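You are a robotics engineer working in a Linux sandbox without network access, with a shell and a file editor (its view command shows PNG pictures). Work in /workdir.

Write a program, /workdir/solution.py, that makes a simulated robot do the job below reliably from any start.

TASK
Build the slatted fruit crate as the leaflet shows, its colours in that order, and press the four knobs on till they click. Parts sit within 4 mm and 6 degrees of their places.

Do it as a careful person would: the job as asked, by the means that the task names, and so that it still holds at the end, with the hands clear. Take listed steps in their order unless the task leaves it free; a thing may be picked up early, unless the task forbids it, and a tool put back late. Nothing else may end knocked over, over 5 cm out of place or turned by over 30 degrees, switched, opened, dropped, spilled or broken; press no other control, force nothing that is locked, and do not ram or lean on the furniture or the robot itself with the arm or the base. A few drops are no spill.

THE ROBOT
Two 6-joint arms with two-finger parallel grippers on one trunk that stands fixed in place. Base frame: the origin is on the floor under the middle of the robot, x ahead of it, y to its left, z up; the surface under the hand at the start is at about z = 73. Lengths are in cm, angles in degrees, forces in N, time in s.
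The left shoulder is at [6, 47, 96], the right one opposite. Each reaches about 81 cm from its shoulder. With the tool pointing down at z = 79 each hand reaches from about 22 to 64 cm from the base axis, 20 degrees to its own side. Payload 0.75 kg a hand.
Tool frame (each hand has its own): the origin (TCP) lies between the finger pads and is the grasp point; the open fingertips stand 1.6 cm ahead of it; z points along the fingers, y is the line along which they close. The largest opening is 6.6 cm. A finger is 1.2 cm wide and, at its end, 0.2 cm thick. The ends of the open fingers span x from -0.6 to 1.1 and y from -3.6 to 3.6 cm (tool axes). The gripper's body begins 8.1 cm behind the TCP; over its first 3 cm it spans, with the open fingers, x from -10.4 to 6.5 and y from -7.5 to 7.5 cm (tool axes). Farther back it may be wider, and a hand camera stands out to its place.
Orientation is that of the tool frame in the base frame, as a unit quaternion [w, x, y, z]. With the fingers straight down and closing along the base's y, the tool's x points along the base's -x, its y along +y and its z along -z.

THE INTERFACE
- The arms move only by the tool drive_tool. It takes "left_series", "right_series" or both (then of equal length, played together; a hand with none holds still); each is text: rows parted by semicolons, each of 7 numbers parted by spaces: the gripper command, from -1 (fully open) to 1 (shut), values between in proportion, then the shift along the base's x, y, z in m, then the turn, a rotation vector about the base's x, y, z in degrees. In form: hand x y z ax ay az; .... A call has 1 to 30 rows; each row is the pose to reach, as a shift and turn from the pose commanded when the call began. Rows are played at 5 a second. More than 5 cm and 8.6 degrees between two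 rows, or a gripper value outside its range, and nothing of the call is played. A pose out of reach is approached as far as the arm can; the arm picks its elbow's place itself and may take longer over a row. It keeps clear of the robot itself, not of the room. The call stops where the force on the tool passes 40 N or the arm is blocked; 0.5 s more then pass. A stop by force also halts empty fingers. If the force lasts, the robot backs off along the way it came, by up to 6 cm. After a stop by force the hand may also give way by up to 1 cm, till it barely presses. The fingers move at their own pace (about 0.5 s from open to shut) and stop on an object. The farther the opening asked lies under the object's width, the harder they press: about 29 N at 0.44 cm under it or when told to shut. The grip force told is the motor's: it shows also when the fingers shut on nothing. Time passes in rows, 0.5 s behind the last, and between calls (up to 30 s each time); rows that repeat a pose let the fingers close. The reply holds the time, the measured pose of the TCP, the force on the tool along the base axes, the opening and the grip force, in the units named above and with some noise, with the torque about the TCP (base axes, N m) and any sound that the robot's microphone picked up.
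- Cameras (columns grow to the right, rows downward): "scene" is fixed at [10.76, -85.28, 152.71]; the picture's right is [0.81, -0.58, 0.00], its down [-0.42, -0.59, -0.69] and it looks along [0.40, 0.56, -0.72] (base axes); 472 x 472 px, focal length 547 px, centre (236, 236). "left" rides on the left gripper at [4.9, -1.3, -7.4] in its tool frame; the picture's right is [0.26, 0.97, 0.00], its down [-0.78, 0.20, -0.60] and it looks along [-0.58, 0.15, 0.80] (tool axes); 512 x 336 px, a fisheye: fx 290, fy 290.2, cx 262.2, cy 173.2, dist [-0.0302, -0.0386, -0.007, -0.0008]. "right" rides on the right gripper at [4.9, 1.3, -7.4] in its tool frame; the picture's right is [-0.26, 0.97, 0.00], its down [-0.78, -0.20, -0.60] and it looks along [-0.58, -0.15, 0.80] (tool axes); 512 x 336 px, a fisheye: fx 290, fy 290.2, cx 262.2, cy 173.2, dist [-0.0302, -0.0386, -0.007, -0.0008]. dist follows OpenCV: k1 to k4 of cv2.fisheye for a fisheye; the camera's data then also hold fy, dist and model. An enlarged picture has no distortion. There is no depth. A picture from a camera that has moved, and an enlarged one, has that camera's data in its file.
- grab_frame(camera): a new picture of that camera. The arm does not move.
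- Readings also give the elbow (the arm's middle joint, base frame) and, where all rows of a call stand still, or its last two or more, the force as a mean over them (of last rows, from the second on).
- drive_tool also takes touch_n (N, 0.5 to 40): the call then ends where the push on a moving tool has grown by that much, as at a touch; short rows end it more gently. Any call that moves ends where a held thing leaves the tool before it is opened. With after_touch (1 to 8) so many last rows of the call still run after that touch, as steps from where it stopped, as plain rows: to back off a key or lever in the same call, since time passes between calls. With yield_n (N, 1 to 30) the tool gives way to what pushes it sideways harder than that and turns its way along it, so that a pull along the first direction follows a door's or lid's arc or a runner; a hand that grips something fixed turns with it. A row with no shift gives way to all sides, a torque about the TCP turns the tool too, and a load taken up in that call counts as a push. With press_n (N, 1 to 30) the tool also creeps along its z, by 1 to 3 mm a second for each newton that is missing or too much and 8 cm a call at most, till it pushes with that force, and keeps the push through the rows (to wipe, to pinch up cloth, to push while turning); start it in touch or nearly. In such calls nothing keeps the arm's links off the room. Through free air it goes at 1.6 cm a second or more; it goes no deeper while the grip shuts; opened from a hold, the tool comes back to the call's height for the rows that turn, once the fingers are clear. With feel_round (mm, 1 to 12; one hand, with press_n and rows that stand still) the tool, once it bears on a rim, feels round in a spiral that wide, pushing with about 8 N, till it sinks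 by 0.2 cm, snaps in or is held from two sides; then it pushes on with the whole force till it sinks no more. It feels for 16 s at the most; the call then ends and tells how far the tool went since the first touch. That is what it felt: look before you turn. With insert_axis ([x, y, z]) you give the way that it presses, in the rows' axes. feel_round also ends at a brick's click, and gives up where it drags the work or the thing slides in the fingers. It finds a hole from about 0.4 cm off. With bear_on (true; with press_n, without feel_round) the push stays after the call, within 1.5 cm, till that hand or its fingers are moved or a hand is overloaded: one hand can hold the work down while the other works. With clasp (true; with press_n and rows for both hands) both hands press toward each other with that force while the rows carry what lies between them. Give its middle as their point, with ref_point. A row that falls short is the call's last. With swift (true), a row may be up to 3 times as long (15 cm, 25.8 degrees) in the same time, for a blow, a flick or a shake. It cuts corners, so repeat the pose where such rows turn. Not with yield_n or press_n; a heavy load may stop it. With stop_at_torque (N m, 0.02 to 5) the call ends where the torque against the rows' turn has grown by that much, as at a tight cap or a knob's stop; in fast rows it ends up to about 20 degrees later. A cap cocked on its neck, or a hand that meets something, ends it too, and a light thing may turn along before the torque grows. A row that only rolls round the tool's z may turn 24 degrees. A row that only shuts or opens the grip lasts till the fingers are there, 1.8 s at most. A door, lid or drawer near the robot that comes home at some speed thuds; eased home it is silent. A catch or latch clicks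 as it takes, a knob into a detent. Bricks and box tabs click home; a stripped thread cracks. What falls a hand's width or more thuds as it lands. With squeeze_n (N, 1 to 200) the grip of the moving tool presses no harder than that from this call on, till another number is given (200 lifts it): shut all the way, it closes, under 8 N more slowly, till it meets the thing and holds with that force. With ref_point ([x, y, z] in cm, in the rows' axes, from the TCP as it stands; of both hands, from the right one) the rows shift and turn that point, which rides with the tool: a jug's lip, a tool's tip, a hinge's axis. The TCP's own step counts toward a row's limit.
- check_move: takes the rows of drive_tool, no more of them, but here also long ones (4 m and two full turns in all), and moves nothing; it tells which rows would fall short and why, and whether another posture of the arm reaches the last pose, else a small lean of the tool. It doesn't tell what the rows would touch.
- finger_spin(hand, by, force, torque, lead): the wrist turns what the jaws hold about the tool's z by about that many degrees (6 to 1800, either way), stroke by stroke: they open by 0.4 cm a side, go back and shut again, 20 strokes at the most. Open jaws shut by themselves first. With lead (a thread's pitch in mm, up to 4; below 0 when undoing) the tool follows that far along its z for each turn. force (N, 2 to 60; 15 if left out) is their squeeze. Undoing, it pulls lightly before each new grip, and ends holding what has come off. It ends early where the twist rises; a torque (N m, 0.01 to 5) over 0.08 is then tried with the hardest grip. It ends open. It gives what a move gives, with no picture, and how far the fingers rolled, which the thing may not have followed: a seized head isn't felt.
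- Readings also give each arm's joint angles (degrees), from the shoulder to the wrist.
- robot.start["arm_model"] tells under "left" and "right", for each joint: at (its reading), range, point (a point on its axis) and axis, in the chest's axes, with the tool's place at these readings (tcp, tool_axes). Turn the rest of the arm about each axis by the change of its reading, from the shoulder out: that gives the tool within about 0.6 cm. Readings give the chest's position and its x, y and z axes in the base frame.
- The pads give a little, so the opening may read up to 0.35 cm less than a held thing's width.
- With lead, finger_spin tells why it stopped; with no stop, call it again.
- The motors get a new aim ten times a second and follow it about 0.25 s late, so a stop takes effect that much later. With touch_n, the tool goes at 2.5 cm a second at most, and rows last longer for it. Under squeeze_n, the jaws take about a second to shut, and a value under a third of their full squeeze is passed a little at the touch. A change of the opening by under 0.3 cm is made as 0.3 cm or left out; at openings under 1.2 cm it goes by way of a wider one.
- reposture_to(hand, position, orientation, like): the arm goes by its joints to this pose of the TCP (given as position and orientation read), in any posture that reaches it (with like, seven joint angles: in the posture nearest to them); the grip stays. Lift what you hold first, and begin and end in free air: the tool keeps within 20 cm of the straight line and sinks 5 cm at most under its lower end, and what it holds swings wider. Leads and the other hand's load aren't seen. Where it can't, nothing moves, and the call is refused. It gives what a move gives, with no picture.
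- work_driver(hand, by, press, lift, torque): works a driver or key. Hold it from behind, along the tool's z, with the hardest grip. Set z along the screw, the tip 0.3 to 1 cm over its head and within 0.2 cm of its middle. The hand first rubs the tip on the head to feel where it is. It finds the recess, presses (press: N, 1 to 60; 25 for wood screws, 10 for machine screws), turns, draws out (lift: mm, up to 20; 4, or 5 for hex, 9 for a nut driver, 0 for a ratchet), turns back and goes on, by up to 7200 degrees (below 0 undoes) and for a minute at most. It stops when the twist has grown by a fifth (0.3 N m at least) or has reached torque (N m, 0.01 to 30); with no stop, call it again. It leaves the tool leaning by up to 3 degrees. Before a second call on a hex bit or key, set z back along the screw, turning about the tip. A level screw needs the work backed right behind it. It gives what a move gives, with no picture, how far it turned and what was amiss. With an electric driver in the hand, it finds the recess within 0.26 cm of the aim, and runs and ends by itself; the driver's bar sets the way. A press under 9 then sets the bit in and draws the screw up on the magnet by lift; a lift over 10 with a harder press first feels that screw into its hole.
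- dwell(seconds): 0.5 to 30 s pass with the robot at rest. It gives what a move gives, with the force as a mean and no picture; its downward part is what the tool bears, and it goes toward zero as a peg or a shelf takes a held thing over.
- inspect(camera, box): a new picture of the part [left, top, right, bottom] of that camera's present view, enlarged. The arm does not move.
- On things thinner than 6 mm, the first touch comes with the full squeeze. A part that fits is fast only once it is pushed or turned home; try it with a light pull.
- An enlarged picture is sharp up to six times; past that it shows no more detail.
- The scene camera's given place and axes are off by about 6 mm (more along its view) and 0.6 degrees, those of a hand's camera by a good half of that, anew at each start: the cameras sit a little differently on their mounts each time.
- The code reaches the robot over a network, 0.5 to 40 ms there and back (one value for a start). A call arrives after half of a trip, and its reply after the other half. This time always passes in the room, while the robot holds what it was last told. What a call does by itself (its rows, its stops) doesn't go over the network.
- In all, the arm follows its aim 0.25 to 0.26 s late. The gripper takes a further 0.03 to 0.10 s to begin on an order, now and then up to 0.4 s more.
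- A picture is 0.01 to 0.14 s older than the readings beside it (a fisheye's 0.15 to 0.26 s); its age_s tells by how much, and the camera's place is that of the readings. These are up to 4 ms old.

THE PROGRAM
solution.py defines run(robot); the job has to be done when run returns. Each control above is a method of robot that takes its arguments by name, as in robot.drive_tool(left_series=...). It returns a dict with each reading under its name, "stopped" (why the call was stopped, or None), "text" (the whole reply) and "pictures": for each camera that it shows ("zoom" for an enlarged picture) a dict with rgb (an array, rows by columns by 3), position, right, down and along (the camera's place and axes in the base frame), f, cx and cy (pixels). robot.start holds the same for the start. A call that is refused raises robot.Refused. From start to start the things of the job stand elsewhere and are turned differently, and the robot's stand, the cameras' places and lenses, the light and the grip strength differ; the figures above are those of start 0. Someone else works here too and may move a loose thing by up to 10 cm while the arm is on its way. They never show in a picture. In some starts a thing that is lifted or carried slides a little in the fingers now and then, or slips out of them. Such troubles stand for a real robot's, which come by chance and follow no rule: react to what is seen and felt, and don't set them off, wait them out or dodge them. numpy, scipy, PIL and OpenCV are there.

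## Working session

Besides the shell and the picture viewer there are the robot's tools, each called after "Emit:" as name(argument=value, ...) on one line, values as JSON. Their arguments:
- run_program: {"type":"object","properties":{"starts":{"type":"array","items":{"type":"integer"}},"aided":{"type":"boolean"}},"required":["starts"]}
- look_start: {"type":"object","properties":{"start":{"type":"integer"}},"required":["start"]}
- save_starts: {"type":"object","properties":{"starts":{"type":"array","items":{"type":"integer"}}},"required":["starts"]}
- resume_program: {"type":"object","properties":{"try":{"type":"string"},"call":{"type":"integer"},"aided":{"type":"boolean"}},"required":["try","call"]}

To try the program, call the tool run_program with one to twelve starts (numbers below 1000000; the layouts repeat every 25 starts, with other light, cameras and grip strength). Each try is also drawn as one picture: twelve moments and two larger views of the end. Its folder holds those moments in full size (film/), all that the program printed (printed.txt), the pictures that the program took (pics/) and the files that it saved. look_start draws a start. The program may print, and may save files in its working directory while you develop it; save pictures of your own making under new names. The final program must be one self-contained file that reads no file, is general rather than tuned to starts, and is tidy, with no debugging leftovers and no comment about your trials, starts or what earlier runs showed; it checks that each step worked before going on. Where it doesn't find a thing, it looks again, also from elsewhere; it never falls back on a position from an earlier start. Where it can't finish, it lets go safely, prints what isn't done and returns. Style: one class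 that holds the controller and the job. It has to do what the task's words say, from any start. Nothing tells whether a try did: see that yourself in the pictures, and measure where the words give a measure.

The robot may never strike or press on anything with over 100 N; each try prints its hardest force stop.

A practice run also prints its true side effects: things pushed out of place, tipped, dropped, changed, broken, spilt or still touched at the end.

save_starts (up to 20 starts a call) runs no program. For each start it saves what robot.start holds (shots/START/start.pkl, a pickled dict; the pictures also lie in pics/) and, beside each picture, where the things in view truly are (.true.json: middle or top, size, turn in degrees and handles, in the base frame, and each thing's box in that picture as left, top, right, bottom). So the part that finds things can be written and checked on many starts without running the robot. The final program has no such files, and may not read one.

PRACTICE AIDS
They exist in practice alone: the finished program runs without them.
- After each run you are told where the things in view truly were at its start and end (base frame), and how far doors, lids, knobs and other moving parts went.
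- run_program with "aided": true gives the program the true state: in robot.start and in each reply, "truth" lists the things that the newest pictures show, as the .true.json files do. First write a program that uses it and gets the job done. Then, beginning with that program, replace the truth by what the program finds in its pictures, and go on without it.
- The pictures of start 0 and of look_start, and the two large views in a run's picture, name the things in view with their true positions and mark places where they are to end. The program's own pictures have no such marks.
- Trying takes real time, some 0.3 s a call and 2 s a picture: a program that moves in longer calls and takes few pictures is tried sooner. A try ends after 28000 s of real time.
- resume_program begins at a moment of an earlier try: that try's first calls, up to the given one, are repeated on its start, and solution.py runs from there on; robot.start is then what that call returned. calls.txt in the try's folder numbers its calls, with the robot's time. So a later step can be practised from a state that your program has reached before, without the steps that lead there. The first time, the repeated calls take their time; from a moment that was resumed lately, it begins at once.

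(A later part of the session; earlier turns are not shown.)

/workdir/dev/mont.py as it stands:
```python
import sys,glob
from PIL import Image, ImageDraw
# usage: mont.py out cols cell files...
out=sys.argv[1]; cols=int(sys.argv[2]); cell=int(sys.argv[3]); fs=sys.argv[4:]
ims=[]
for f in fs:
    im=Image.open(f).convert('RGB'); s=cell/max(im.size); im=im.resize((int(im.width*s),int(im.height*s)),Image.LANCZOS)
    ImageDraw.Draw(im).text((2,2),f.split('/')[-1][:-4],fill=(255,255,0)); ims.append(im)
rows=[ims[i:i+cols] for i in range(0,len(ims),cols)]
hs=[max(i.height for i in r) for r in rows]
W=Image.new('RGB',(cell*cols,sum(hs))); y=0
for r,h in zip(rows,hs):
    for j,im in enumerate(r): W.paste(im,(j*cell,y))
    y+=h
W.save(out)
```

View /workdir/pics/a.png

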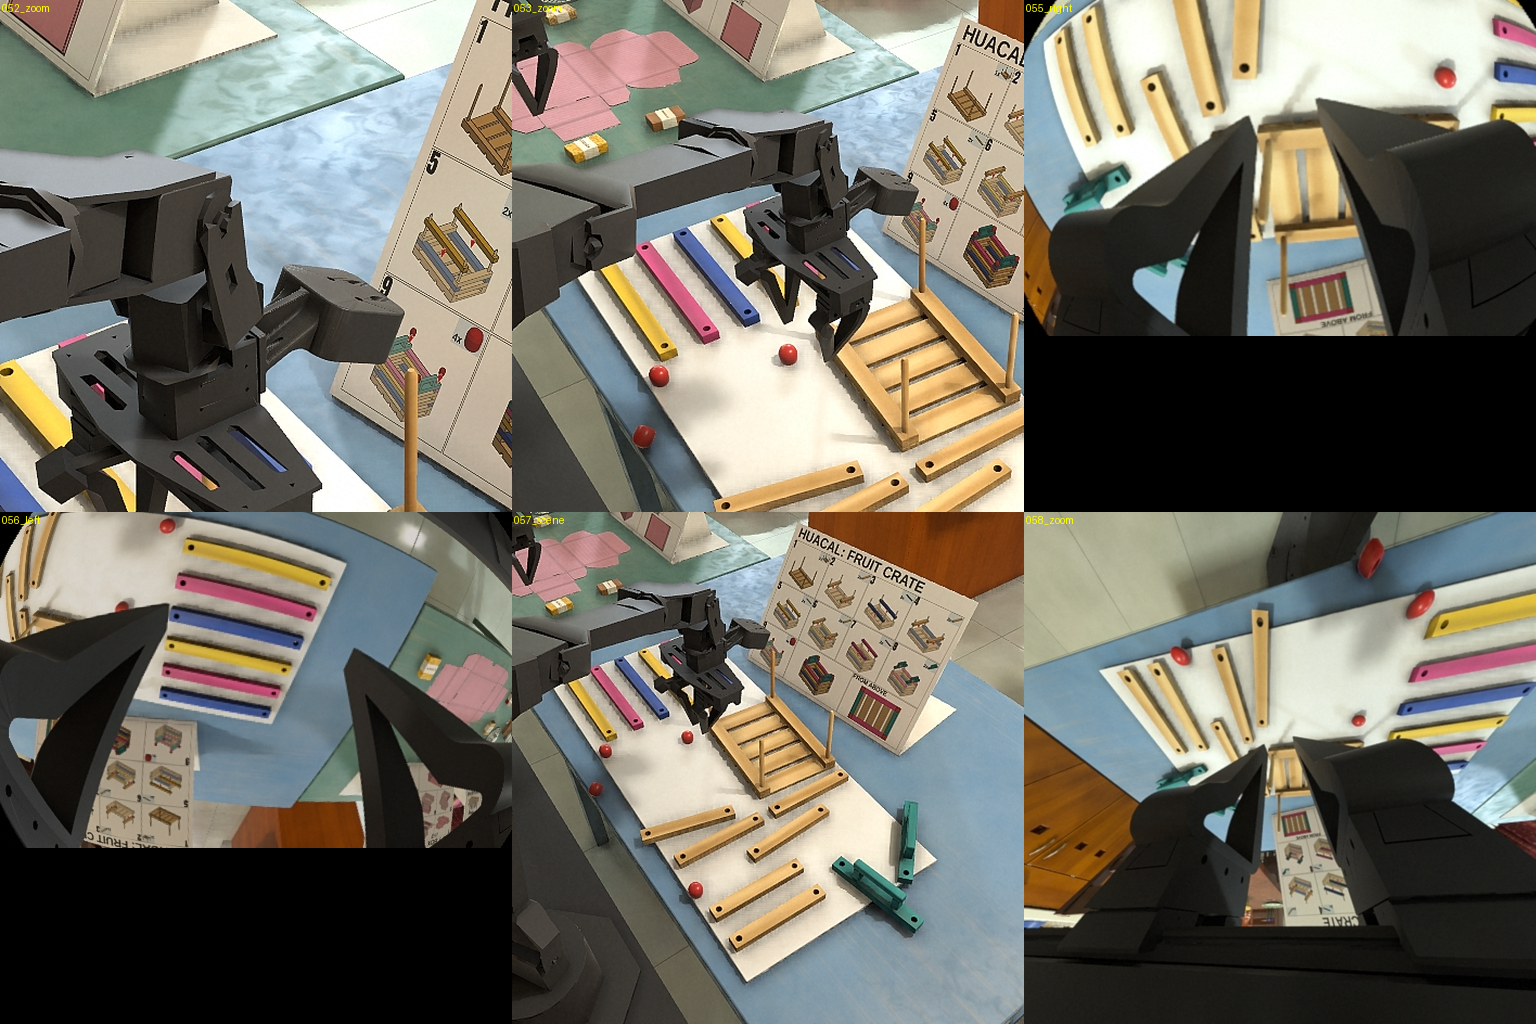

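```bash
cd /workdir; cat > dev/lib.py <<'E'
import numpy as np, pickle, cv2
from scipy.spatial.transform import Rotation as Rot
J=[0,1,3,4,5,6]
def rv(v): return cv2.Rodrigues(np.asarray(v,float))[0]
def lg(R): return Rot.from_matrix(R).as_rotvec()
def T(R=None,p=None):
    M=np.eye(4)
    if R is not None: M[:3,:3]=R
    if p is not None: M[:3,3]=p
    return M
def inv(M): return T(M[:3,:3].T,-M[:3,:3].T@M[:3,3])
def orth(R):
    u,s,v=np.linalg.svd(R); return u@v
def Rz(d): return rv([0,0,np.radians(d)])
def Ry(d): return rv([0,np.radians(d),0])
def Rx(d): return rv([np.radians(d),0,0])
DOWN=np.diag([-1.,1,-1])
def pose_of(r,h):
    w,x,y,z=r[h+'_orientation']; return T(Rot.from_quat([x,y,z,w]).as_matrix(),r[h+'_position'])
def campose(p): return T(orth(np.array([p['right'],p['down'],p['along']]).T),p['position'])
class Kin:
    def __init__(s,start,h):
        m=start['arm_model'][h]; c=np.array(start['chest position'])
        s.q0=np.radians(m['at'])[J]; s.lim=np.radians(m['range'])[J]
        s.pt=np.array(m['point'])[J]+c; s.ax=np.array(m['axis'])[J]; s.ax/=np.linalg.norm(s.ax,axis=1)[:,None]
        s.T0=T(orth(np.array(m['tool_axes']).T),np.array(m['tcp'])+c)
    def fk(s,q,jac=False):
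        M=np.eye(4); A=[];P=[]
        for i in range(6):
            A.append(M[:3,:3]@s.ax[i]); P.append(M[:3,:3]@s.pt[i]+M[:3,3])
            R=rv(s.ax[i]*(q[i]-s.q0[i])); M=M@T(R,s.pt[i]-R@s.pt[i])
        M=M@s.T0
        if not jac: return M
        A=np.array(A);P=np.array(P)
        return M,np.vstack([np.cross(A,M[:3,3]-P).T,A.T]),P,A
    def ik(s,G,q):
        q=q.copy(); W=np.array([1,1,1,20,20,20.])
        for it in range(60):
            M,Jc,_,_=s.fk(q,True); e=np.r_[G[:3,3]-M[:3,3],lg(G[:3,:3]@M[:3,:3].T)]*W
            if np.abs(e).max()<1e-4: return q
            Jw=Jc*W[:,None]; d=np.linalg.solve(Jw.T@Jw+0.01*np.eye(6),Jw.T@e); q+=d/max(1,np.abs(d).max()/0.3)
        return None
class Arm:
    def __init__(s,robot,h):
        s.robot=robot;s.h=h;s.k=Kin(robot.start,h);s.r=robot.start;s.cmd=pose_of(s.r,h);s.g=-1
    @property
    def pose(s): return pose_of(s.r,s.h)
    @property
    def q(s): return np.radians(s.r[s.h+'_joint angles'])[J]
    def play(s,poses,**k):
        for i in range(0,len(poses),30):
            rows=[np.r_[s.g,(P[:3,3]-s.cmd[:3,3])/100,np.degrees(lg(P[:3,:3]@s.cmd[:3,:3].T))] for P in poses[i:i+30]]
            s.r=s.robot.drive_tool(**{s.h+'_series':';'.join(' '.join('%.5f'%v for v in x) for x in rows)},**k)
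            s.cmd=poses[i:i+30][-1].copy()
            if s.r['stopped']: print('STOP',s.r['stopped']); s.cmd=s.pose; break
        return s.r
    def go(s,G,step=3.0,hold=1,**k):
        d=G[:3,3]-s.cmd[:3,3]; w=lg(G[:3,:3]@s.cmd[:3,:3].T)
        n=int(max(1,np.ceil(np.linalg.norm(d)/step),np.ceil(np.degrees(np.linalg.norm(w))/7)))
        return s.play([T(rv(w*i/n)@s.cmd[:3,:3],s.cmd[:3,3]+d*i/n) for i in range(1,n+1)]+[G]*hold,**k)
    def grip(s,g,**k):
        s.g=g; return s.play([s.cmd]*2,**k)
E
cat > solution.py <<'E'
import sys; sys.path.insert(0,'/workdir/dev')
from lib import *
def run(robot):
    a=Arm(robot,'right'); log=[]
    rng=np.random.default_rng(0)
    def shot(tag):
        r=robot.dwell(seconds=0.5); a.r=r
        p=robot.grab_frame(camera='right')
        log.append(dict(tag=tag,cmd=a.cmd.copy(),r={k:v for k,v in r.items() if k!='pictures'},pic=p['pictures']['right']))
    # camera looks at the short slats from many postures
    CAM=inv(a.pose)@campose(robot.start['pictures']['right'])
    n=0
    while n<45:
        yaw=rng.uniform(-100,100); 
        R=rv(np.r_[rng.normal(0,0.25,2),0])@Rz(yaw)@DOWN@Ry(15)
        tgt=np.array([38,-40,75.])+np.r_[rng.normal(0,3,2),0]
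        look=R@CAM[:3,:3]@np.array([0,-0.25,1]); look/=np.linalg.norm(look)
        c=tgt-look*rng.uniform(24,34)
        G=T(R,c-R@CAM[:3,3])
        q=a.k.ik(G,a.q)
        if q is None or G[2,3]<91 or (q<a.k.lim[:,0]+.2).any() or (q>a.k.lim[:,1]-.2).any(): continue
        q0=a.k.ik(a.cmd,a.q); m=int(np.ceil(np.abs(q-q0).max()/0.07))
        ps=[a.k.fk(q0+(q-q0)*i/m) for i in range(1,m+1)]
        if min(P[2,3] for P in ps)<90: continue
        try: a.play(ps+[G]*2)
        except robot.Refused as e: print(e); continue
        shot('big'); n+=1
    G=T(Rz(-20)@DOWN@Ry(15),[36,-39,93]); a.go(G); shot('base')
    q0=a.k.ik(G,a.q)
    for j in range(6):
        for d in (4,0,-4,0,1,0,-1,0):
            q=q0.copy(); q[j]+=np.radians(d); a.go(a.k.fk(q),step=1.0); shot(f'j{j} {d}')
    pickle.dump((robot.start,log),open('log.pkl','wb'))
E
```

```text
(no output)
```

Emit:
run_program(starts=[1], aided=true)

```text
start 1: the program ran to its end; ended at 370 s after 293 calls; force stops 0; side effects: none; picture: runs/005_start1/film.png
truly, at the start (base frame, cm): crate floor middle [51.2, -16.7, 80.5], turned -90.0 degrees; short slat middle [37.8, -33.6, 74.6], turned 0.0 degrees; short slat middle [37.9, -39.2, 74.6], turned 0.0 degrees; long blue slat middle [60.5, 15.1, 74.6], turned 66.0 degrees; long blue slat middle [43.8, 9.5, 74.6], turned -90.0 degrees; short slat middle [37.9, -44.8, 74.6], turned 0.0 degrees; short slat middle [37.3, -52.5, 74.6], turned -162.0 degrees; long yellow slat middle [49.4, 9.5, 74.6], turned -90.0 degrees; long yellow slat middle [30.4, 5.6, 74.6], turned 104.0 degrees; short slat middle [55.8, -33.5, 74.6], turned 0.0 degrees; short slat middle [55.9, -39.1, 74.6], turned 0.0 degrees; long pink slat middle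 [64.6, -17.5, 74.6], turned 99.0 degrees; long pink slat middle [38.2, 9.4, 74.6], turned -90.0 degrees; handle slat middle [55.9, -44.7, 76.3], turned 0.0 degrees; handle slat middle [60.2, -53.5, 76.3], turned 10.0 degrees; crate knob middle [40.1, -19.2, 75.0], turned -144.0 degrees
truly, at the end (base frame, cm): crate floor middle [51.2, -16.7, 80.5], turned -90.0 degrees; short slat middle [37.8, -33.6, 74.6], turned 0.0 degrees; short slat middle [37.9, -39.2, 74.6], turned 0.0 degrees; long blue slat middle [60.5, 15.1, 74.6], turned 66.0 degrees; long blue slat middle [43.8, 9.5, 74.6], turned -90.0 degrees; short slat middle [37.9, -44.8, 74.6], turned 0.0 degrees; short slat middle [37.3, -52.5, 74.6], turned -162.0 degrees; long yellow slat middle [49.4, 9.5, 74.6], turned -90.0 degrees; long yellow slat middle [30.4, 5.6, 74.6], turned 104.0 degrees; short slat middle [55.8, -33.5, 74.6], turned 0.0 degrees; short slat middle [55.9, -39.1, 74.6], turned 0.0 degrees; long pink slat middle [64.6, -17.5, 74.6], turned 99.0 degrees; long pink slat middle [38.2, 9.4, 74.6], turned -90.0 degrees; handle slat middle [55.9, -44.7, 76.3], turned 0.0 degrees; handle slat middle [60.2, -53.5, 76.3], turned 10.0 degrees; crate knob middle [40.1, -19.2, 75.0], turned -144.0 degrees
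row 1 steps farther than a row can; nothing moved
```

```bash
cd /workdir; python3 dev/mont.py pics/a.png 4 400 $(ls runs/005*/pics/*right.png | sed -n '2~4p' | head -12); cat > dev/an1.py <<'E'
import sys; sys.path.insert(0,'/workdir/dev')
from lib import *
np.set_printoptions(precision=2,suppress=True,linewidth=200)
st,log=pickle.load(open('runs/005_start1/log.pkl','rb'))
k=Kin(st,'right')
for L in log:
    r=L['r']; q=np.radians(r['right_joint angles'])[J]; P=pose_of(r,'right')
    qm=k.ik(P,q); qc=k.ik(L['cmd'],q)
    if L['tag']=='big' and np.random.rand()<0.6: continue
    print(L['tag'].ljust(6),np.degrees(q),'m-c',np.degrees(qm-qc),'xyz',P[:3,3]-L['cmd'][:3,3],'fk %.2f'%np.linalg.norm(k.fk(q)[:3,3]-P[:3,3]))
E
python3 dev/an1.py
```

```text
big    [ 33.8 -21.6 137.2 -22.2  66.4 -25.8] m-c [-1.21  0.13 -0.98  1.64  1.08 -2.24] xyz [-0.04 -0.07  0.25] fk 0.03
big    [ 20.9   7.6 106.3  -6.9  79.8 -14. ] m-c [-0.44 -0.55  0.17  0.98  0.35 -0.53] xyz [-0.24 -0.01  0.24] fk 0.04
big    [  6.6  28.9  76.8   2.2 100.5   9.4] m-c [-0.08 -0.57  0.57  0.16 -0.09 -0.31] xyz [-0.2  -0.03  0.18] fk 0.03
big    [  9.4   7.7 101.9   9.5  88.4 -12.2] m-c [-0.47  0.97 -0.45  0.57  0.52  0.08] xyz [ 0.1  -0.05 -0.28] fk 0.05
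big    [ 12.7  34.7  73.7   4.3 112.   27. ] m-c [-0.16 -0.7   0.7   0.16 -0.66  0.04] xyz [-0.07 -0.06  0.12] fk 0.06
big    [  1.9  16.5  81.7   0.4 101.6 -41.7] m-c [-0.65  0.28 -0.78  0.94  0.9  -0.27] xyz [ 0.05 -0.1   0.24] fk 0.06
big    [-25.4  -6.4 120.1  36.9  79.8  60.2] m-c [ 0.43  0.26 -0.59 -0.73  0.46  1.18] xyz [0.   0.02 0.03] fk 0.07
big    [ 11.1  -5.  117.9   1.8  73.7 -12.7] m-c [-0.63  0.89 -0.64  1.02  0.99 -0.96] xyz [-0.    0.03 -0.12] fk 0.02
big    [ 5.7 29.4 78.8 17.7 99.7 48.4] m-c [-0.02 -0.93  0.89 -0.27 -0.66  0.58] xyz [-0.15 -0.1   0.21] fk 0.05
big    [-11.5  30.4  72.3  25.3 109.   19.6] m-c [ 0.01 -1.04  0.87  0.07 -0.41  0.27] xyz [-0.21  0.09  0.37] fk 0.05
big    [ -7.7  -6.4 114.4   6.   75.5 -72.7] m-c [-0.61 -0.27 -0.18  0.84  1.36 -0.84] xyz [-0.36  0.02  0.28] fk 0.04
big    [ 15.7  12.8  90.7   0.  102.8  21.8] m-c [ 0.07 -0.81  0.44  0.43  0.04 -0.04] xyz [-0.28  0.11  0.31] fk 0.03
big    [ 28.7  19.5  86.3  -9.  102.9  -6.7] m-c [-0.24 -0.45  0.07  0.79  0.28 -0.01] xyz [-0.19  0.03  0.25] fk 0.04
big    [-16.7  22.6  86.    6.1  98.1 -33.3] m-c [-0.03 -0.7   0.3   0.49  0.48  0.32] xyz [-0.21  0.22  0.44] fk 0.05
big    [ 25.8  -1.2 119.3 -11.3  70.2 -19.2] m-c [-0.99  0.57 -0.57  1.52  1.03 -1.71] xyz [-0.14 -0.11 -0.09] fk 0.00
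base   [ 10.2   3.7 111.5   7.7  77.5  27.4] m-c [ 0.1  -1.11  0.37 -0.04  0.19 -0.09] xyz [-0.23  0.    0.46] fk 0.02
j0 4   [ 13.9   3.7 111.4   7.7  77.5  27.6] m-c [-0.24 -0.99  0.25 -0.01  0.21  0.17] xyz [-0.12 -0.16  0.45] fk 0.04
j0 0   [ 10.4   3.8 111.4   7.7  77.4  27.7] m-c [ 0.29 -0.99  0.22  0.01  0.19  0.2 ] xyz [-0.18  0.13  0.46] fk 0.04
j0 -4  [  6.3   3.8 111.4   7.7  77.4  27.6] m-c [ 0.12 -0.97  0.23  0.06  0.16  0.14] xyz [-0.15  0.07  0.45] fk 0.03
j0 0   [  9.9   3.8 111.4   7.7  77.4  27.6] m-c [-0.25 -0.96  0.23  0.04  0.16 -0.01] xyz [-0.1  -0.14  0.44] fk 0.02
j0 1   [ 10.8   3.8 111.4   7.7  77.4  27.6] m-c [-0.33 -0.99  0.26  0.04  0.13  0.09] xyz [-0.1  -0.18  0.44] fk 0.03
j0 0   [ 10.2   3.8 111.4   7.7  77.4  27.6] m-c [ 0.07 -0.93  0.2  -0.01  0.15  0.21] xyz [-0.13  0.01  0.43] fk 0.02
j0 -1  [  9.2   3.8 111.3   7.7  77.4  27.6] m-c [ 0.11 -0.9   0.13 -0.02  0.24  0.1 ] xyz [-0.13  0.03  0.45] fk 0.05
j0 0   [  9.7   3.8 111.4   7.7  77.4  27.6] m-c [-0.41 -0.88  0.13  0.03  0.19  0.08] xyz [-0.04 -0.22  0.44] fk 0.06
j1 4   [ 10.    7.7 111.3   7.7  77.5  27.6] m-c [-0.07 -1.06  0.17  0.01  0.15  0.14] xyz [-0.05 -0.04  0.52] fk 0.06
j1 0   [ 10.1   5.2 111.3   7.7  77.7  27.7] m-c [-0.02  0.4   0.2   0.05  0.41  0.18] xyz [-0.27 -0.04 -0.26] fk 0.04
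j1 -4  [ 10.1   1.3 111.3   7.8  77.6  27.7] m-c [-0.06  0.56  0.22  0.07  0.3   0.08] xyz [-0.22 -0.04 -0.38] fk 0.05
j1 0   [ 10.1   3.5 111.3   7.8  77.6  27.7] m-c [ 0.04 -1.2   0.12  0.06  0.36  0.31] xyz [-0.14  0.02  0.63] fk 0.04
j1 1   [ 10.1   4.7 111.3   7.8  77.4  27.6] m-c [ 0.01 -1.09  0.23  0.11 -0.    0.07] xyz [-0.07  0.03  0.5 ] fk 0.05
j1 0   [ 10.2   4.7 111.3   7.7  77.4  27.7] m-c [ 0.04 -0.09  0.24  0.02  0.02  0.24] xyz [-0.14  0.   -0.04] fk 0.02
j1 -1  [ 10.1   4.2 111.4   7.7  77.3  27.6] m-c [-0.02  0.37  0.24  0.03  0.06 -0.03] xyz [-0.17 -0.03 -0.29] fk 0.05
j1 0   [ 10.1   4.1 111.4   7.7  77.3  27.5] m-c [-0.05 -0.64  0.24  0.03  0.08 -0.06] xyz [-0.12 -0.04  0.26] fk 0.01
j2 4   [ 10.2   4.1 115.2   7.8  77.4  27.7] m-c [ 0.09 -0.64  0.1   0.07  0.14  0.26] xyz [-0.07  0.06  0.3 ] fk 0.04
j2 0   [ 10.1   4.1 111.6   7.8  77.5  27.6] m-c [-0.01 -0.62  0.46  0.09  0.3   0.09] xyz [-0.33 -0.03  0.18] fk 0.04
j2 -4  [ 10.2   4.2 107.5   7.8  77.5  27.6] m-c [ 0.03 -0.61  0.41  0.05  0.18  0.1 ] xyz [-0.27 -0.01  0.19] fk 0.02
j2 0   [ 10.2   4.2 110.8   7.8  77.4  27.7] m-c [ 0.13 -0.59 -0.34  0.14  0.08  0.23] xyz [0.17 0.15 0.47] fk 0.06
j2 1   [ 10.2   4.2 111.9   7.9  77.4  27.7] m-c [ 0.07 -0.61 -0.13  0.21  0.08  0.2 ] xyz [0.06 0.12 0.39] fk 0.06
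j2 0   [ 10.1   4.2 111.6   7.9  77.4  27.6] m-c [-0.04 -0.56  0.47  0.28  0.05 -0.02] xyz [-0.26  0.03  0.13] fk 0.04
j2 -1  [ 10.1   4.2 110.6   7.9  77.4  27.6] m-c [-0.03 -0.51  0.45  0.31  0.16 -0.09] xyz [-0.28  0.04  0.12] fk 0.06
j2 0   [ 10.2   4.2 111.    7.8  77.4  27.6] m-c [ 0.08 -0.55 -0.18  0.1   0.12  0.18] xyz [0.07 0.09 0.38] fk 0.03
j3 4   [ 10.2   4.2 111.   11.6  77.4  27.6] m-c [ 0.04 -0.49 -0.17 -0.03  0.18  0.11] xyz [0.05 0.02 0.34] fk 0.03
j3 0   [ 10.2   4.2 111.1   7.8  77.4  27.8] m-c [ 0.   -0.5  -0.03  0.18  0.15  0.2 ] xyz [-0.02  0.06  0.3 ] fk 0.04
j3 -4  [ 10.1   4.2 111.2   3.9  77.6  27.6] m-c [ 0.02 -0.55  0.02  0.26  0.31  0.18] xyz [-0.1   0.08  0.32] fk 0.07
j3 0   [ 10.1   4.2 111.2   7.5  77.6  27.5] m-c [-0.04 -0.48  0.   -0.17  0.34 -0.07] xyz [-0.08 -0.09  0.28] fk 0.04
j3 1   [ 10.1   4.3 111.2   8.8  77.5  27.5] m-c [-0.03 -0.44 -0.03  0.11  0.29  0.01] xyz [-0.06  0.01  0.28] fk 0.04
j3 0   [ 10.1   4.3 111.2   8.   77.5  27.6] m-c [-0.03 -0.53  0.04  0.32  0.2   0.12] xyz [-0.07  0.08  0.3 ] fk 0.05
j3 -1  [ 10.1   4.3 111.1   7.   77.5  27.6] m-c [-0.04 -0.47 -0.03  0.31  0.28  0.09] xyz [-0.06  0.08  0.3 ] fk 0.03
j3 0   [ 10.1   4.3 111.1   7.5  77.5  27.8] m-c [-0.07 -0.5  -0.04 -0.17  0.28  0.25] xyz [-0.03 -0.1   0.3 ] fk 0.03
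j4 4   [ 10.1   4.3 111.1   7.9  81.4  27.6] m-c [ 0.02 -0.49 -0.09  0.18  0.08  0.08] xyz [0.03 0.08 0.3 ] fk 0.06
j4 0   [ 10.1   4.3 111.1   7.9  77.7  27.7] m-c [-0.05 -0.53 -0.02  0.24  0.41  0.15] xyz [-0.1   0.04  0.34] fk 0.03
j4 -4  [ 10.1   4.3 111.1   7.9  74.   27.6] m-c [-0.02 -0.49 -0.06  0.14  0.67  0.15] xyz [-0.17  0.02  0.34] fk 0.03
j4 0   [ 10.1   4.3 111.    7.9  77.5  27.7] m-c [-0.06 -0.46 -0.12  0.16  0.21  0.16] xyz [0.02 0.03 0.32] fk 0.02
j4 1   [ 10.1   4.3 111.1   7.9  78.4  27.8] m-c [-0.02 -0.42 -0.12  0.13  0.15  0.28] xyz [0.03 0.04 0.29] fk 0.03
j4 0   [ 10.1   4.3 111.2   7.8  77.5  27.8] m-c [-0.1  -0.55  0.21  0.21  0.08  0.19] xyz [-0.11  0.    0.23] fk 0.04
j4 -1  [ 10.1   4.3 111.2   7.8  76.7  27.8] m-c [-0.03 -0.5   0.11  0.12  0.42  0.35] xyz [-0.18  0.    0.27] fk 0.03
j4 0   [ 10.1   4.3 111.3   7.8  77.2  27.6] m-c [-0.08 -0.46  0.15  0.13 -0.16  0.1 ] xyz [0.   0.   0.18] fk 0.04
j5 4   [ 10.1   4.3 111.2   7.8  77.2  31.4] m-c [-0.08 -0.46  0.14  0.14 -0.12 -0.25] xyz [-0.01  0.    0.19] fk 0.05
j5 0   [ 10.    4.3 111.2   7.8  77.2  27.5] m-c [-0.07 -0.41  0.09  0.15 -0.04 -0.02] xyz [-0.01  0.01  0.19] fk 0.08
j5 -4  [ 10.    4.3 111.2   7.8  77.3  23.5] m-c [-0.1  -0.46  0.15  0.21 -0.07 -0.05] xyz [-0.03  0.01  0.19] fk 0.08
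j5 0   [ 10.    4.3 111.2   7.8  77.4  27.4] m-c [-0.1  -0.51  0.2   0.14 -0.05 -0.05] xyz [-0.06 -0.02  0.2 ] fk 0.06
j5 1   [ 10.    4.3 111.3   7.9  77.4  28. ] m-c [-0.11 -0.48  0.2   0.24 -0.01 -0.5 ] xyz [-0.08  0.01  0.19] fk 0.05
j5 0   [ 10.1   4.3 111.3   7.8  77.3  27.9] m-c [-0.07 -0.43  0.19  0.12 -0.    0.35] xyz [-0.08 -0.01  0.16] fk 0.04
j5 -1  [ 10.1   4.3 111.3   7.9  77.3  26.8] m-c [-0.02 -0.44  0.22  0.24 -0.02  0.31] xyz [-0.1   0.05  0.16] fk 0.05
j5 0   [ 10.1   4.3 111.3   8.   77.3  27. ] m-c [-0.03 -0.45  0.23  0.25 -0.03 -0.59] xyz [-0.1   0.05  0.16] fk 0.05
```

View /workdir/pics/a.png

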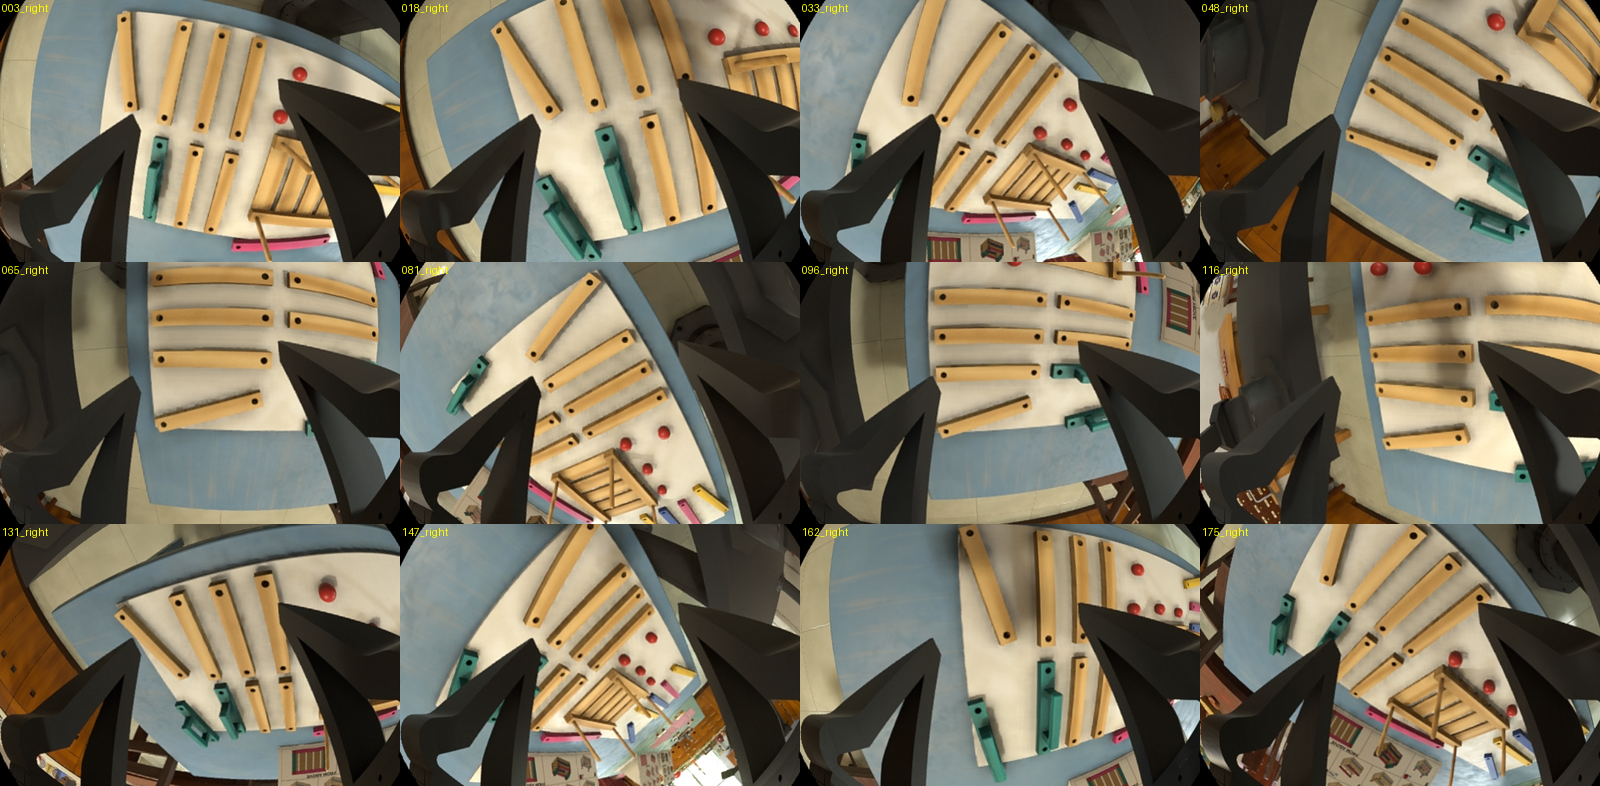

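```bash
cd /workdir; cat >> dev/lib.py <<'E'
def proj(pic,Pc):
    Pc=np.asarray(Pc,float)
    if pic.get('model')=='fisheye':
        r=np.hypot(Pc[...,0],Pc[...,1])+1e-12; t=np.arctan2(r,Pc[...,2]); k=pic['dist']; t2=t*t
        d=t*(1+t2*(k[0]+t2*(k[1]+t2*(k[2]+t2*k[3]))))/r
        return np.stack([pic['f']*d*Pc[...,0]+pic['cx'],pic['fy']*d*Pc[...,1]+pic['cy']],-1)
    return np.stack([pic['f']*Pc[...,0]/Pc[...,2]+pic['cx'],pic['f']*Pc[...,1]/Pc[...,2]+pic['cy']],-1)
def ap(M,P): return np.asarray(P)@M[:3,:3].T+M[:3,3]
def ex(x): return T(rv(x[3:6]),x[:3])
E
cat > dev/an2.py <<'E'
import sys; sys.path.insert(0,'/workdir/dev')
from lib import *
from scipy.optimize import least_squares
np.set_printoptions(precision=2,suppress=True,linewidth=200)
st,log=pickle.load(open(sys.argv[1]+'/log.pkl','rb'))
print(type(st['truth']), st['truth'].keys() if isinstance(st['truth'],dict) else st['truth'][0])
tr=st['truth']
H=[]
for t in tr:
    if 'slat' in t['name'] and t['tilt']==0:
        d=Rz(t['yaw'])@np.array([t['size'][0]/2-1.1,0,0]); c=np.array([*t['centre'][:2],t['foot_top_z'][0]+1.4])
        H+=[c+d,c-d]
H=np.array(H)
def blobs(rgb):
    v=rgb.max(2).astype(np.float32); bg=cv2.morphologyEx(v,cv2.MORPH_CLOSE,cv2.getStructuringElement(cv2.MORPH_ELLIPSE,(17,17)))
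    k=(bg-v)/(bg+10); n,l,s,c=cv2.connectedComponentsWithStats((k>0.42).astype(np.uint8)); out=[]
    for i in range(1,n):
        x,y,w,h,a=s[i]
        if a<8 or max(w,h)>17 or a<0.55*w*h or max(w,h)>2.2*min(w,h) or x<3 or y<3 or x+w>509 or y+h>333: continue
        m=cv2.dilate((l==i).astype(np.uint8),np.ones((3,3)))>0
        ww=np.clip((k-0.2)/0.4,0,1)*m; yy,xx=np.nonzero(ww); w_=ww[yy,xx]
        if bg[y+h//2,x+w//2]<90: continue
        out.append([(xx*w_).sum()/w_.sum(),(yy*w_).sum()/w_.sum()])
    return np.array(out)
obs=[]
for L in log:
    p=L['pic']; C=campose(p); B=blobs(p['rgb'])
    best=None
    g=np.radians(np.arange(-7,7.1,1))
    Pc=ap(inv(C),H); ok=Pc[:,2]>0.45*np.linalg.norm(Pc,axis=1)
    for a in g:
      for b in g:
        for c in g[::2]:
            uv=proj(p,Pc[ok]@rv([a,b,c]).T); d=np.linalg.norm(uv[:,None]-B,axis=2).min(1); s=np.exp(-d**2/50).sum()
            if best is None or s>best[0]: best=(s,np.r_[0,0,0,a,b,c])
    x=best[1]
    for th in (9,4,2):
        uv=proj(p,ap(ex(x),Pc)); d=np.linalg.norm(uv[:,None]-B,axis=2); j=d.argmin(1); i=np.nonzero((d.min(1)<th)&ok)[0]
        r=least_squares(lambda x:(proj(p,ap(ex(x),Pc[i]))-B[j[i]]).ravel(),x,loss='soft_l1'); x=r.x
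    obs.append([inv(ex(x)@inv(C)),i,B[j[i]]])
for it in range(6):
    for h in range(len(H)):
        v=[(inv(o[0]),L['pic'],o[2][list(o[1]).index(h)]) for o,L in zip(obs,log) if h in o[1]]
        if len(v)<8: continue
        H0=H[h].copy()
        H[h,:2]=least_squares(lambda x:np.concatenate([proj(p,ap(M,np.r_[x,H0[2]]))-u for M,p,u in v]),H0[:2],loss='soft_l1',f_scale=.3).x
    for o,L in zip(obs,log):
        M=inv(o[0]); r=least_squares(lambda x:(proj(L['pic'],ap(ex(x)@M,H[o[1]]))-o[2]).ravel(),np.zeros(6),loss='soft_l1',f_scale=.3); o[0]=inv(ex(r.x)@M); L['rms']=np.sqrt((r.fun**2).mean()); L['n']=len(o[1]); L['C']=o[0]
print(H[:12])
for L in log:
    C=campose(L['pic']); P=pose_of(L['r'],'right'); Pt=L['C']@inv(C)@P
    if L['tag']!='big' or np.random.rand()<.3: print(L['tag'].ljust(6),L['n'],'%.2f'%L['rms'],'dp',Pt[:3,3]-P[:3,3],'dr',np.degrees(lg(Pt[:3,:3]@P[:3,:3].T)))
    L['pic']={k:v for k,v in L['pic'].items() if k!='rgb'}
pickle.dump((st,log),open(sys.argv[1]+'/log2.pkl','wb'))
E
python3 dev/an2.py runs/005_start1
```

```text
<class 'list'> {'name': 'crate floor', 'centre': [51.2, -16.7, 80.5], 'size': [21.8, 15.8, 13.2], 'yaw': -90.0, 'tilt': 0, 'foot_top_z': [73.9, 87.1]}
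[[ 44.65 -33.58  75.3 ]
 [ 31.03 -33.61  75.3 ]
 [ 44.67 -39.15  75.3 ]
 [ 31.06 -39.22  75.3 ]
 [ 64.49  24.05  75.3 ]
 [ 56.51   6.15  75.3 ]
 [ 43.8   -0.3   75.3 ]
 [ 43.8   19.3   75.3 ]
 [ 44.69 -44.75  75.3 ]
 [ 31.09 -44.83  75.3 ]
 [ 30.84 -54.54  75.3 ]
 [ 43.81 -50.44  75.3 ]]
big    11 0.26 dp [-0.4   0.23 -0.45] dr [ 2.29  0.06 -0.19]
big    12 0.11 dp [-0.34  0.12 -0.43] dr [ 2.4  -0.73 -0.58]
big    12 0.11 dp [-0.22  0.16 -0.29] dr [ 2.12 -1.2  -1.06]
big    10 0.07 dp [-0.03  0.22 -0.26] dr [ 1.13 -1.83 -1.75]
big    15 0.14 dp [-0.25  0.23 -0.37] dr [ 1.9  -1.28 -0.79]
big    12 0.54 dp [-0.33 -0.02 -0.59] dr [ 2.14 -0.44 -0.22]
big    13 0.10 dp [-0.    0.25 -0.24] dr [ 1.47 -1.78 -1.29]
big    11 0.16 dp [-0.18  0.38 -0.36] dr [ 1.51 -1.38 -1.48]
big    15 0.15 dp [-0.35  0.12 -0.51] dr [ 2.24 -0.53 -0.24]
big    13 0.55 dp [ 0.18 -0.42 -0.24] dr [ 3.15 -0.52 -0.55]
big    11 0.38 dp [-0.24  0.33 -0.35] dr [ 1.99 -1.31 -0.94]
big    15 0.51 dp [ 0.06 -0.41 -0.45] dr [ 2.58 -1.36 -0.43]
big    12 0.60 dp [-0.07 -0.05 -0.24] dr [ 2.02 -1.18 -0.81]
big    13 0.65 dp [-0.1  -0.1  -0.63] dr [ 1.16 -1.79 -0.94]
big    12 0.30 dp [-0.35  0.15 -0.45] dr [ 2.36 -0.53 -0.53]
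base   14 0.35 dp [-0.26  0.22 -0.3 ] dr [ 2.11 -1.41 -1.08]
j0 4   14 0.11 dp [-0.26  0.26 -0.31] dr [ 2.05 -1.32 -1.11]
j0 0   15 0.26 dp [-0.26  0.22 -0.28] dr [ 2.08 -1.44 -1.06]
j0 -4  12 0.14 dp [-0.22  0.23 -0.32] dr [ 1.89 -1.54 -1.11]
j0 0   13 0.38 dp [-0.25  0.25 -0.29] dr [ 2.09 -1.39 -1.08]
j0 1   14 0.20 dp [-0.25  0.25 -0.33] dr [ 2.05 -1.42 -1.07]
j0 0   13 0.18 dp [-0.26  0.27 -0.32] dr [ 2.02 -1.43 -1.08]
j0 -1  13 0.08 dp [-0.24  0.23 -0.32] dr [ 2.04 -1.41 -1.11]
j0 0   13 0.08 dp [-0.24  0.24 -0.31] dr [ 2.06 -1.44 -1.12]
j1 4   11 0.05 dp [-0.29  0.27 -0.34] dr [ 1.97 -1.41 -1.2 ]
j1 0   11 0.03 dp [-0.24  0.26 -0.31] dr [ 2.   -1.42 -1.14]
j1 -4  15 0.13 dp [-0.21  0.23 -0.3 ] dr [ 2.07 -1.44 -1.04]
j1 0   15 0.34 dp [-0.25  0.23 -0.3 ] dr [ 2.1  -1.45 -1.07]
j1 1   13 0.27 dp [-0.26  0.23 -0.31] dr [ 2.01 -1.43 -1.11]
j1 0   13 0.35 dp [-0.24  0.23 -0.31] dr [ 2.03 -1.42 -1.13]
j1 -1  13 0.23 dp [-0.24  0.26 -0.3 ] dr [ 2.04 -1.38 -1.09]
j1 0   13 0.24 dp [-0.25  0.25 -0.3 ] dr [ 2.07 -1.38 -1.08]
j2 4   11 0.13 dp [-0.28  0.26 -0.33] dr [ 1.92 -1.41 -1.22]
j2 0   12 0.28 dp [-0.25  0.26 -0.32] dr [ 1.99 -1.45 -1.09]
j2 -4  15 0.10 dp [-0.23  0.21 -0.31] dr [ 2.06 -1.44 -1.02]
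j2 0   15 0.23 dp [-0.26  0.23 -0.29] dr [ 2.07 -1.44 -1.08]
j2 1   13 0.29 dp [-0.22  0.24 -0.31] dr [ 1.99 -1.38 -1.13]
j2 0   13 0.19 dp [-0.28  0.26 -0.32] dr [ 1.98 -1.47 -1.11]
j2 -1  15 0.19 dp [-0.26  0.23 -0.32] dr [ 2.05 -1.48 -1.09]
j2 0   15 0.28 dp [-0.26  0.25 -0.28] dr [ 2.07 -1.43 -1.08]
j3 4   14 0.11 dp [-0.2   0.26 -0.29] dr [ 1.94 -1.42 -1.25]
j3 0   12 0.17 dp [-0.24  0.24 -0.29] dr [ 2.08 -1.39 -1.12]
j3 -4  12 0.14 dp [-0.27  0.21 -0.36] dr [ 2.06 -1.45 -0.98]
j3 0   13 0.34 dp [-0.24  0.23 -0.3 ] dr [ 2.08 -1.43 -1.09]
j3 1   14 0.11 dp [-0.24  0.23 -0.3 ] dr [ 2.   -1.41 -1.12]
j3 0   13 0.11 dp [-0.24  0.26 -0.3 ] dr [ 2.02 -1.41 -1.13]
j3 -1  13 0.11 dp [-0.27  0.22 -0.33] dr [ 2.04 -1.47 -1.08]
j3 0   13 0.41 dp [-0.25  0.22 -0.3 ] dr [ 2.1  -1.42 -1.07]
j4 4   11 0.04 dp [-0.28  0.26 -0.36] dr [ 2.06 -1.42 -1.14]
j4 0   13 0.15 dp [-0.24  0.23 -0.3 ] dr [ 2.04 -1.39 -1.11]
j4 -4  14 0.12 dp [-0.22  0.23 -0.27] dr [ 1.99 -1.44 -1.09]
j4 0   13 0.20 dp [-0.23  0.25 -0.32] dr [ 1.94 -1.41 -1.11]
j4 1   12 0.29 dp [-0.22  0.24 -0.32] dr [ 2.04 -1.36 -1.15]
j4 0   13 0.25 dp [-0.26  0.24 -0.3 ] dr [ 2.03 -1.44 -1.1 ]
j4 -1  13 0.19 dp [-0.25  0.2  -0.29] dr [ 2.07 -1.43 -1.1 ]
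j4 0   13 0.23 dp [-0.25  0.26 -0.3 ] dr [ 1.95 -1.38 -1.14]
j5 4   12 0.08 dp [-0.25  0.24 -0.3 ] dr [ 2.03 -1.45 -1.12]
j5 0   13 0.20 dp [-0.25  0.21 -0.29] dr [ 2.06 -1.44 -1.08]
j5 -4  14 0.12 dp [-0.26  0.23 -0.33] dr [ 2.01 -1.44 -1.11]
j5 0   13 0.23 dp [-0.25  0.26 -0.33] dr [ 2.   -1.42 -1.11]
j5 1   13 0.30 dp [-0.26  0.22 -0.3 ] dr [ 2.04 -1.44 -1.13]
j5 0   13 0.32 dp [-0.28  0.26 -0.3 ] dr [ 1.99 -1.49 -1.07]
j5 -1  14 0.20 dp [-0.25  0.26 -0.33] dr [ 1.98 -1.42 -1.13]
j5 0   14 0.22 dp [-0.26  0.24 -0.34] dr [ 2.02 -1.42 -1.12]
```

```bash
cd /workdir; cat > dev/an3.py <<'E'
import sys; sys.path.insert(0,'/workdir/dev')
from lib import *
from scipy.optimize import least_squares
np.set_printoptions(precision=2,suppress=True,linewidth=200)
st,log=pickle.load(open(sys.argv[1]+'/log2.pkl','rb'))
k=Kin(st,'right')
log=[L for L in log if L['rms']<0.3 and L['n']>=9]
print(len(log))
Ms=[]
for L in log:
    r=L['r']; P=pose_of(r,'right'); C=campose(L['pic']); Ms.append(inv(P)@C)
Ms=np.array(Ms); print(Ms[:,:3,3].mean(0),Ms[:,:3,3].std(0)); M0=T(orth(Ms[:,:3,:3].mean(0)),Ms[:,:3,3].mean(0)); print(np.round(M0,4).tolist())
for L in log:
    P=campose(L['pic'])@inv(M0); q=k.ik(P,np.radians(L['r']['right_joint angles'])[J]); L['q']=q
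    M,Jc,Pt,A=k.fk(q,True); g=np.array([0,0,-1.])
    pts=[(Pt[1]+Pt[2])/2*0.4+0.6*Pt[2],(Pt[2]+Pt[4])/2,ap(M,[0,0,-11])]; ms=[0.8,0.7,0.9]; first=[1,2,5]
    tau=np.zeros(6)
    for p,m,f in zip(pts,ms,first):
        for j in range(f+1): tau[j]+=A[j]@np.cross(p-Pt[j],g*m*9.81)/100
    L['tau']=tau
print(np.array([L['tau'] for L in log]).std(0))
def res(x,use):
    out=[]
    for L in log:
        q=L['q']+np.radians(x[:6])+np.radians(x[12:18])*L['tau']*use[0]+np.radians(x[24:30])*np.sign(L['tau'])*use[2]+x[30:36]*0.01*L['q']*use[3]
        C=ex(np.r_[x[18:21],np.radians(x[21:24])]*use[1])@k.fk(q)@M0@ex(np.r_[x[6:9],np.radians(x[9:12])])
        out.append(np.r_[C[:3,3]-L['C'][:3,3],np.degrees(lg(C[:3,:3]@L['C'][:3,:3].T))*0.4])
    return np.r_[np.ravel(out),x*0.01]
for use in ([0,0,0,0],[1,0,0,0],[0,0,1,0],[1,0,1,0],[1,1,1,0],[1,1,1,1]):
    r=least_squares(res,np.zeros(36),args=(use,),loss='soft_l1',f_scale=0.05); e=r.fun[:-36].reshape(-1,6)
    big=np.array([L['tag']=='big' for L in log])
    print(use,'rms',np.sqrt((e[big]**2).mean(0))*[1,1,1,2.5,2.5,2.5]); print(r.x.reshape(-1,6))
E
python3 dev/an3.py runs/005_start1
```

```text
77
[ 4.81  1.25 -7.38] [0.03 0.03 0.02]
[[-0.2552, -0.7755, -0.5776, 4.8092], [0.9669, -0.2042, -0.153, 1.2493], [0.0007, -0.5975, 0.8019, -7.3818], [0.0, 0.0, 0.0, 1.0]]
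[0.   1.26 0.11 0.12 0.11 0.  ]
[0, 0, 0, 0] rms [0.13 0.12 0.15 0.13 0.15 0.06]
[[-0.48 -0.99  1.64  1.64 -2.27 -0.23]
 [-0.14 -0.14  0.04  0.12  0.34 -0.02]
 [ 0.    0.    0.    0.    0.    0.  ]
 [ 0.    0.    0.    0.    0.    0.  ]
 [ 0.    0.    0.    0.    0.    0.  ]
 [ 0.    0.    0.    0.    0.    0.  ]]
[1, 0, 0, 0] rms [0.14 0.13 0.06 0.13 0.16 0.05]
[[-0.5  -1.53  2.68  1.61 -1.96 -0.23]
 [-0.13 -0.18  0.11  0.13  0.37  0.  ]
 [ 0.    0.1  -0.36  0.13  0.72 -0.06]
 [ 0.    0.    0.    0.    0.    0.  ]
 [ 0.    0.    0.    0.    0.    0.  ]
 [ 0.    0.    0.    0.    0.    0.  ]]
[0, 0, 1, 0] rms [0.13 0.12 0.15 0.13 0.15 0.06]
[[-0.48 -0.49  0.82  1.65 -2.31 -0.23]
 [-0.14 -0.14  0.04  0.13  0.33 -0.02]
 [ 0.   -0.   -0.    0.    0.   -0.  ]
 [-0.    0.    0.    0.   -0.    0.  ]
 [-0.   -0.49  0.82  0.01 -0.04  0.01]
 [ 0.    0.    0.    0.    0.    0.  ]]
[1, 0, 1, 0] rms [0.14 0.13 0.06 0.14 0.16 0.04]
[[-0.5  -0.76  1.36  1.61 -1.95 -0.23]
 [-0.13 -0.18  0.11  0.13  0.36  0.  ]
 [ 0.    0.1  -0.37  0.26  0.71 -0.09]
 [ 0.   -0.    0.    0.    0.   -0.  ]
 [ 0.   -0.77  1.36 -0.02  0.01  0.01]
 [ 0.    0.    0.    0.    0.    0.  ]]
[1, 1, 1, 0] rms [0.04 0.06 0.04 0.1  0.09 0.03]
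[[-0.18  0.08  0.17  1.43 -2.08 -0.09]
 [-0.09 -0.26  0.26  0.13  0.29  0.11]
 [ 0.    0.01  0.06  0.31  0.05 -0.11]
 [ 0.03  0.28  0.46  0.26 -0.24 -0.13]
 [-0.    0.08  0.17 -0.03 -0.01  0.01]
 [ 0.    0.    0.    0.    0.    0.  ]]
[1, 1, 1, 1] rms [0.04 0.06 0.03 0.1  0.09 0.03]
[[-0.19  0.14  0.16  1.43 -1.63 -0.08]
 [-0.09 -0.27  0.27  0.13  0.3   0.12]
 [-0.   -0.04  0.1  -0.3  -0.3  -0.08]
 [ 0.05  0.26  0.39  0.25 -0.24 -0.13]
 [-0.    0.14  0.16 -0.03 -0.    0.02]
 [ 0.14  0.52 -0.11 -0.75 -0.48  0.05]]
```

```bash
cd /workdir; cat > solution.py <<'E'
import sys; sys.path.insert(0,'/workdir/dev')
from lib import *
def run(robot):
    a=Arm(robot,'right'); a.cmd[:3,:3]=DOWN
    def rep(t): print(t,a.r['time'],a.r['right_position'],a.r['right_ft_force'],a.r['right_opening'],a.r['right_finger_force'],a.r['stopped'],[k for k in a.r if 'sound' in k or 'hear' in k])
    def truth(n):
        r=robot.grab_frame(camera='scene'); print([(t['centre'],t['yaw'],t['tilt']) for t in r['truth'] if t['name']==n])
    R=Rz(20)@Ry(-30)@DOWN
    p=np.array([49.3,-29.6,80.5])
    a.go(T(R,p-R[:,2]*8+[0,0,6])); a.go(T(R,p-R[:,2]*4)); robot.grab_frame(camera='right'); a.go(T(R,p),step=1.5); rep('at post')
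    a.grip(1); rep('grip'); robot.grab_frame(camera='right'); truth('crate floor')
    a.go(T(R,p+[-3,6,0]),step=0.7); rep('drag'); truth('crate floor')
    R2=Rz(35)@R
    a.go(T(R2,p+[-2,8,0]),step=0.3); rep('turn'); truth('crate floor')
    a.grip(-1); a.go(T(R2,p+[-2,8,0]-R2[:,2]*6)); a.go(T(R2,p+[-8,0,14]))
    R=Rz(-2)@DOWN; p=np.array([37.4,-45.4,75.9])+[-3,0,0]
    a.g=-0.2; a.go(T(R,p+[0,0,14])); a.go(T(R,p+[0,0,4])); robot.grab_frame(camera='right'); a.go(T(R,p),step=1); rep('at slat')
    a.grip(1); rep('grip'); a.go(T(R,p+[0,0,8])); rep('lift'); robot.grab_frame(camera='right'); robot.inspect(camera='right',box=[100,0,436,336])
    truth('short slat')
    robot.inspect(camera='scene',box=[130,200,280,350])
    b=Arm(robot,'left'); b.cmd[:3,:3]=DOWN
    a.go(T(DOWN,[36,-22,98])); b.go(T(Rz(-90)@Ry(-50)@DOWN,[36,14,106])); robot.grab_frame(camera='left'); robot.inspect(camera='left',box=[170,0,350,180])
    a.go(T(Rz(-90)@DOWN,[36,-22,98])); robot.inspect(camera='left',box=[170,0,350,180])
    a.go(T(R,p+[0,0,14]));a.go(T(R,p+[0,0,0.3]),step=1.5); a.grip(-0.2); a.go(T(R,p+[0,0,14]))
E
```

```text
(no output)
```

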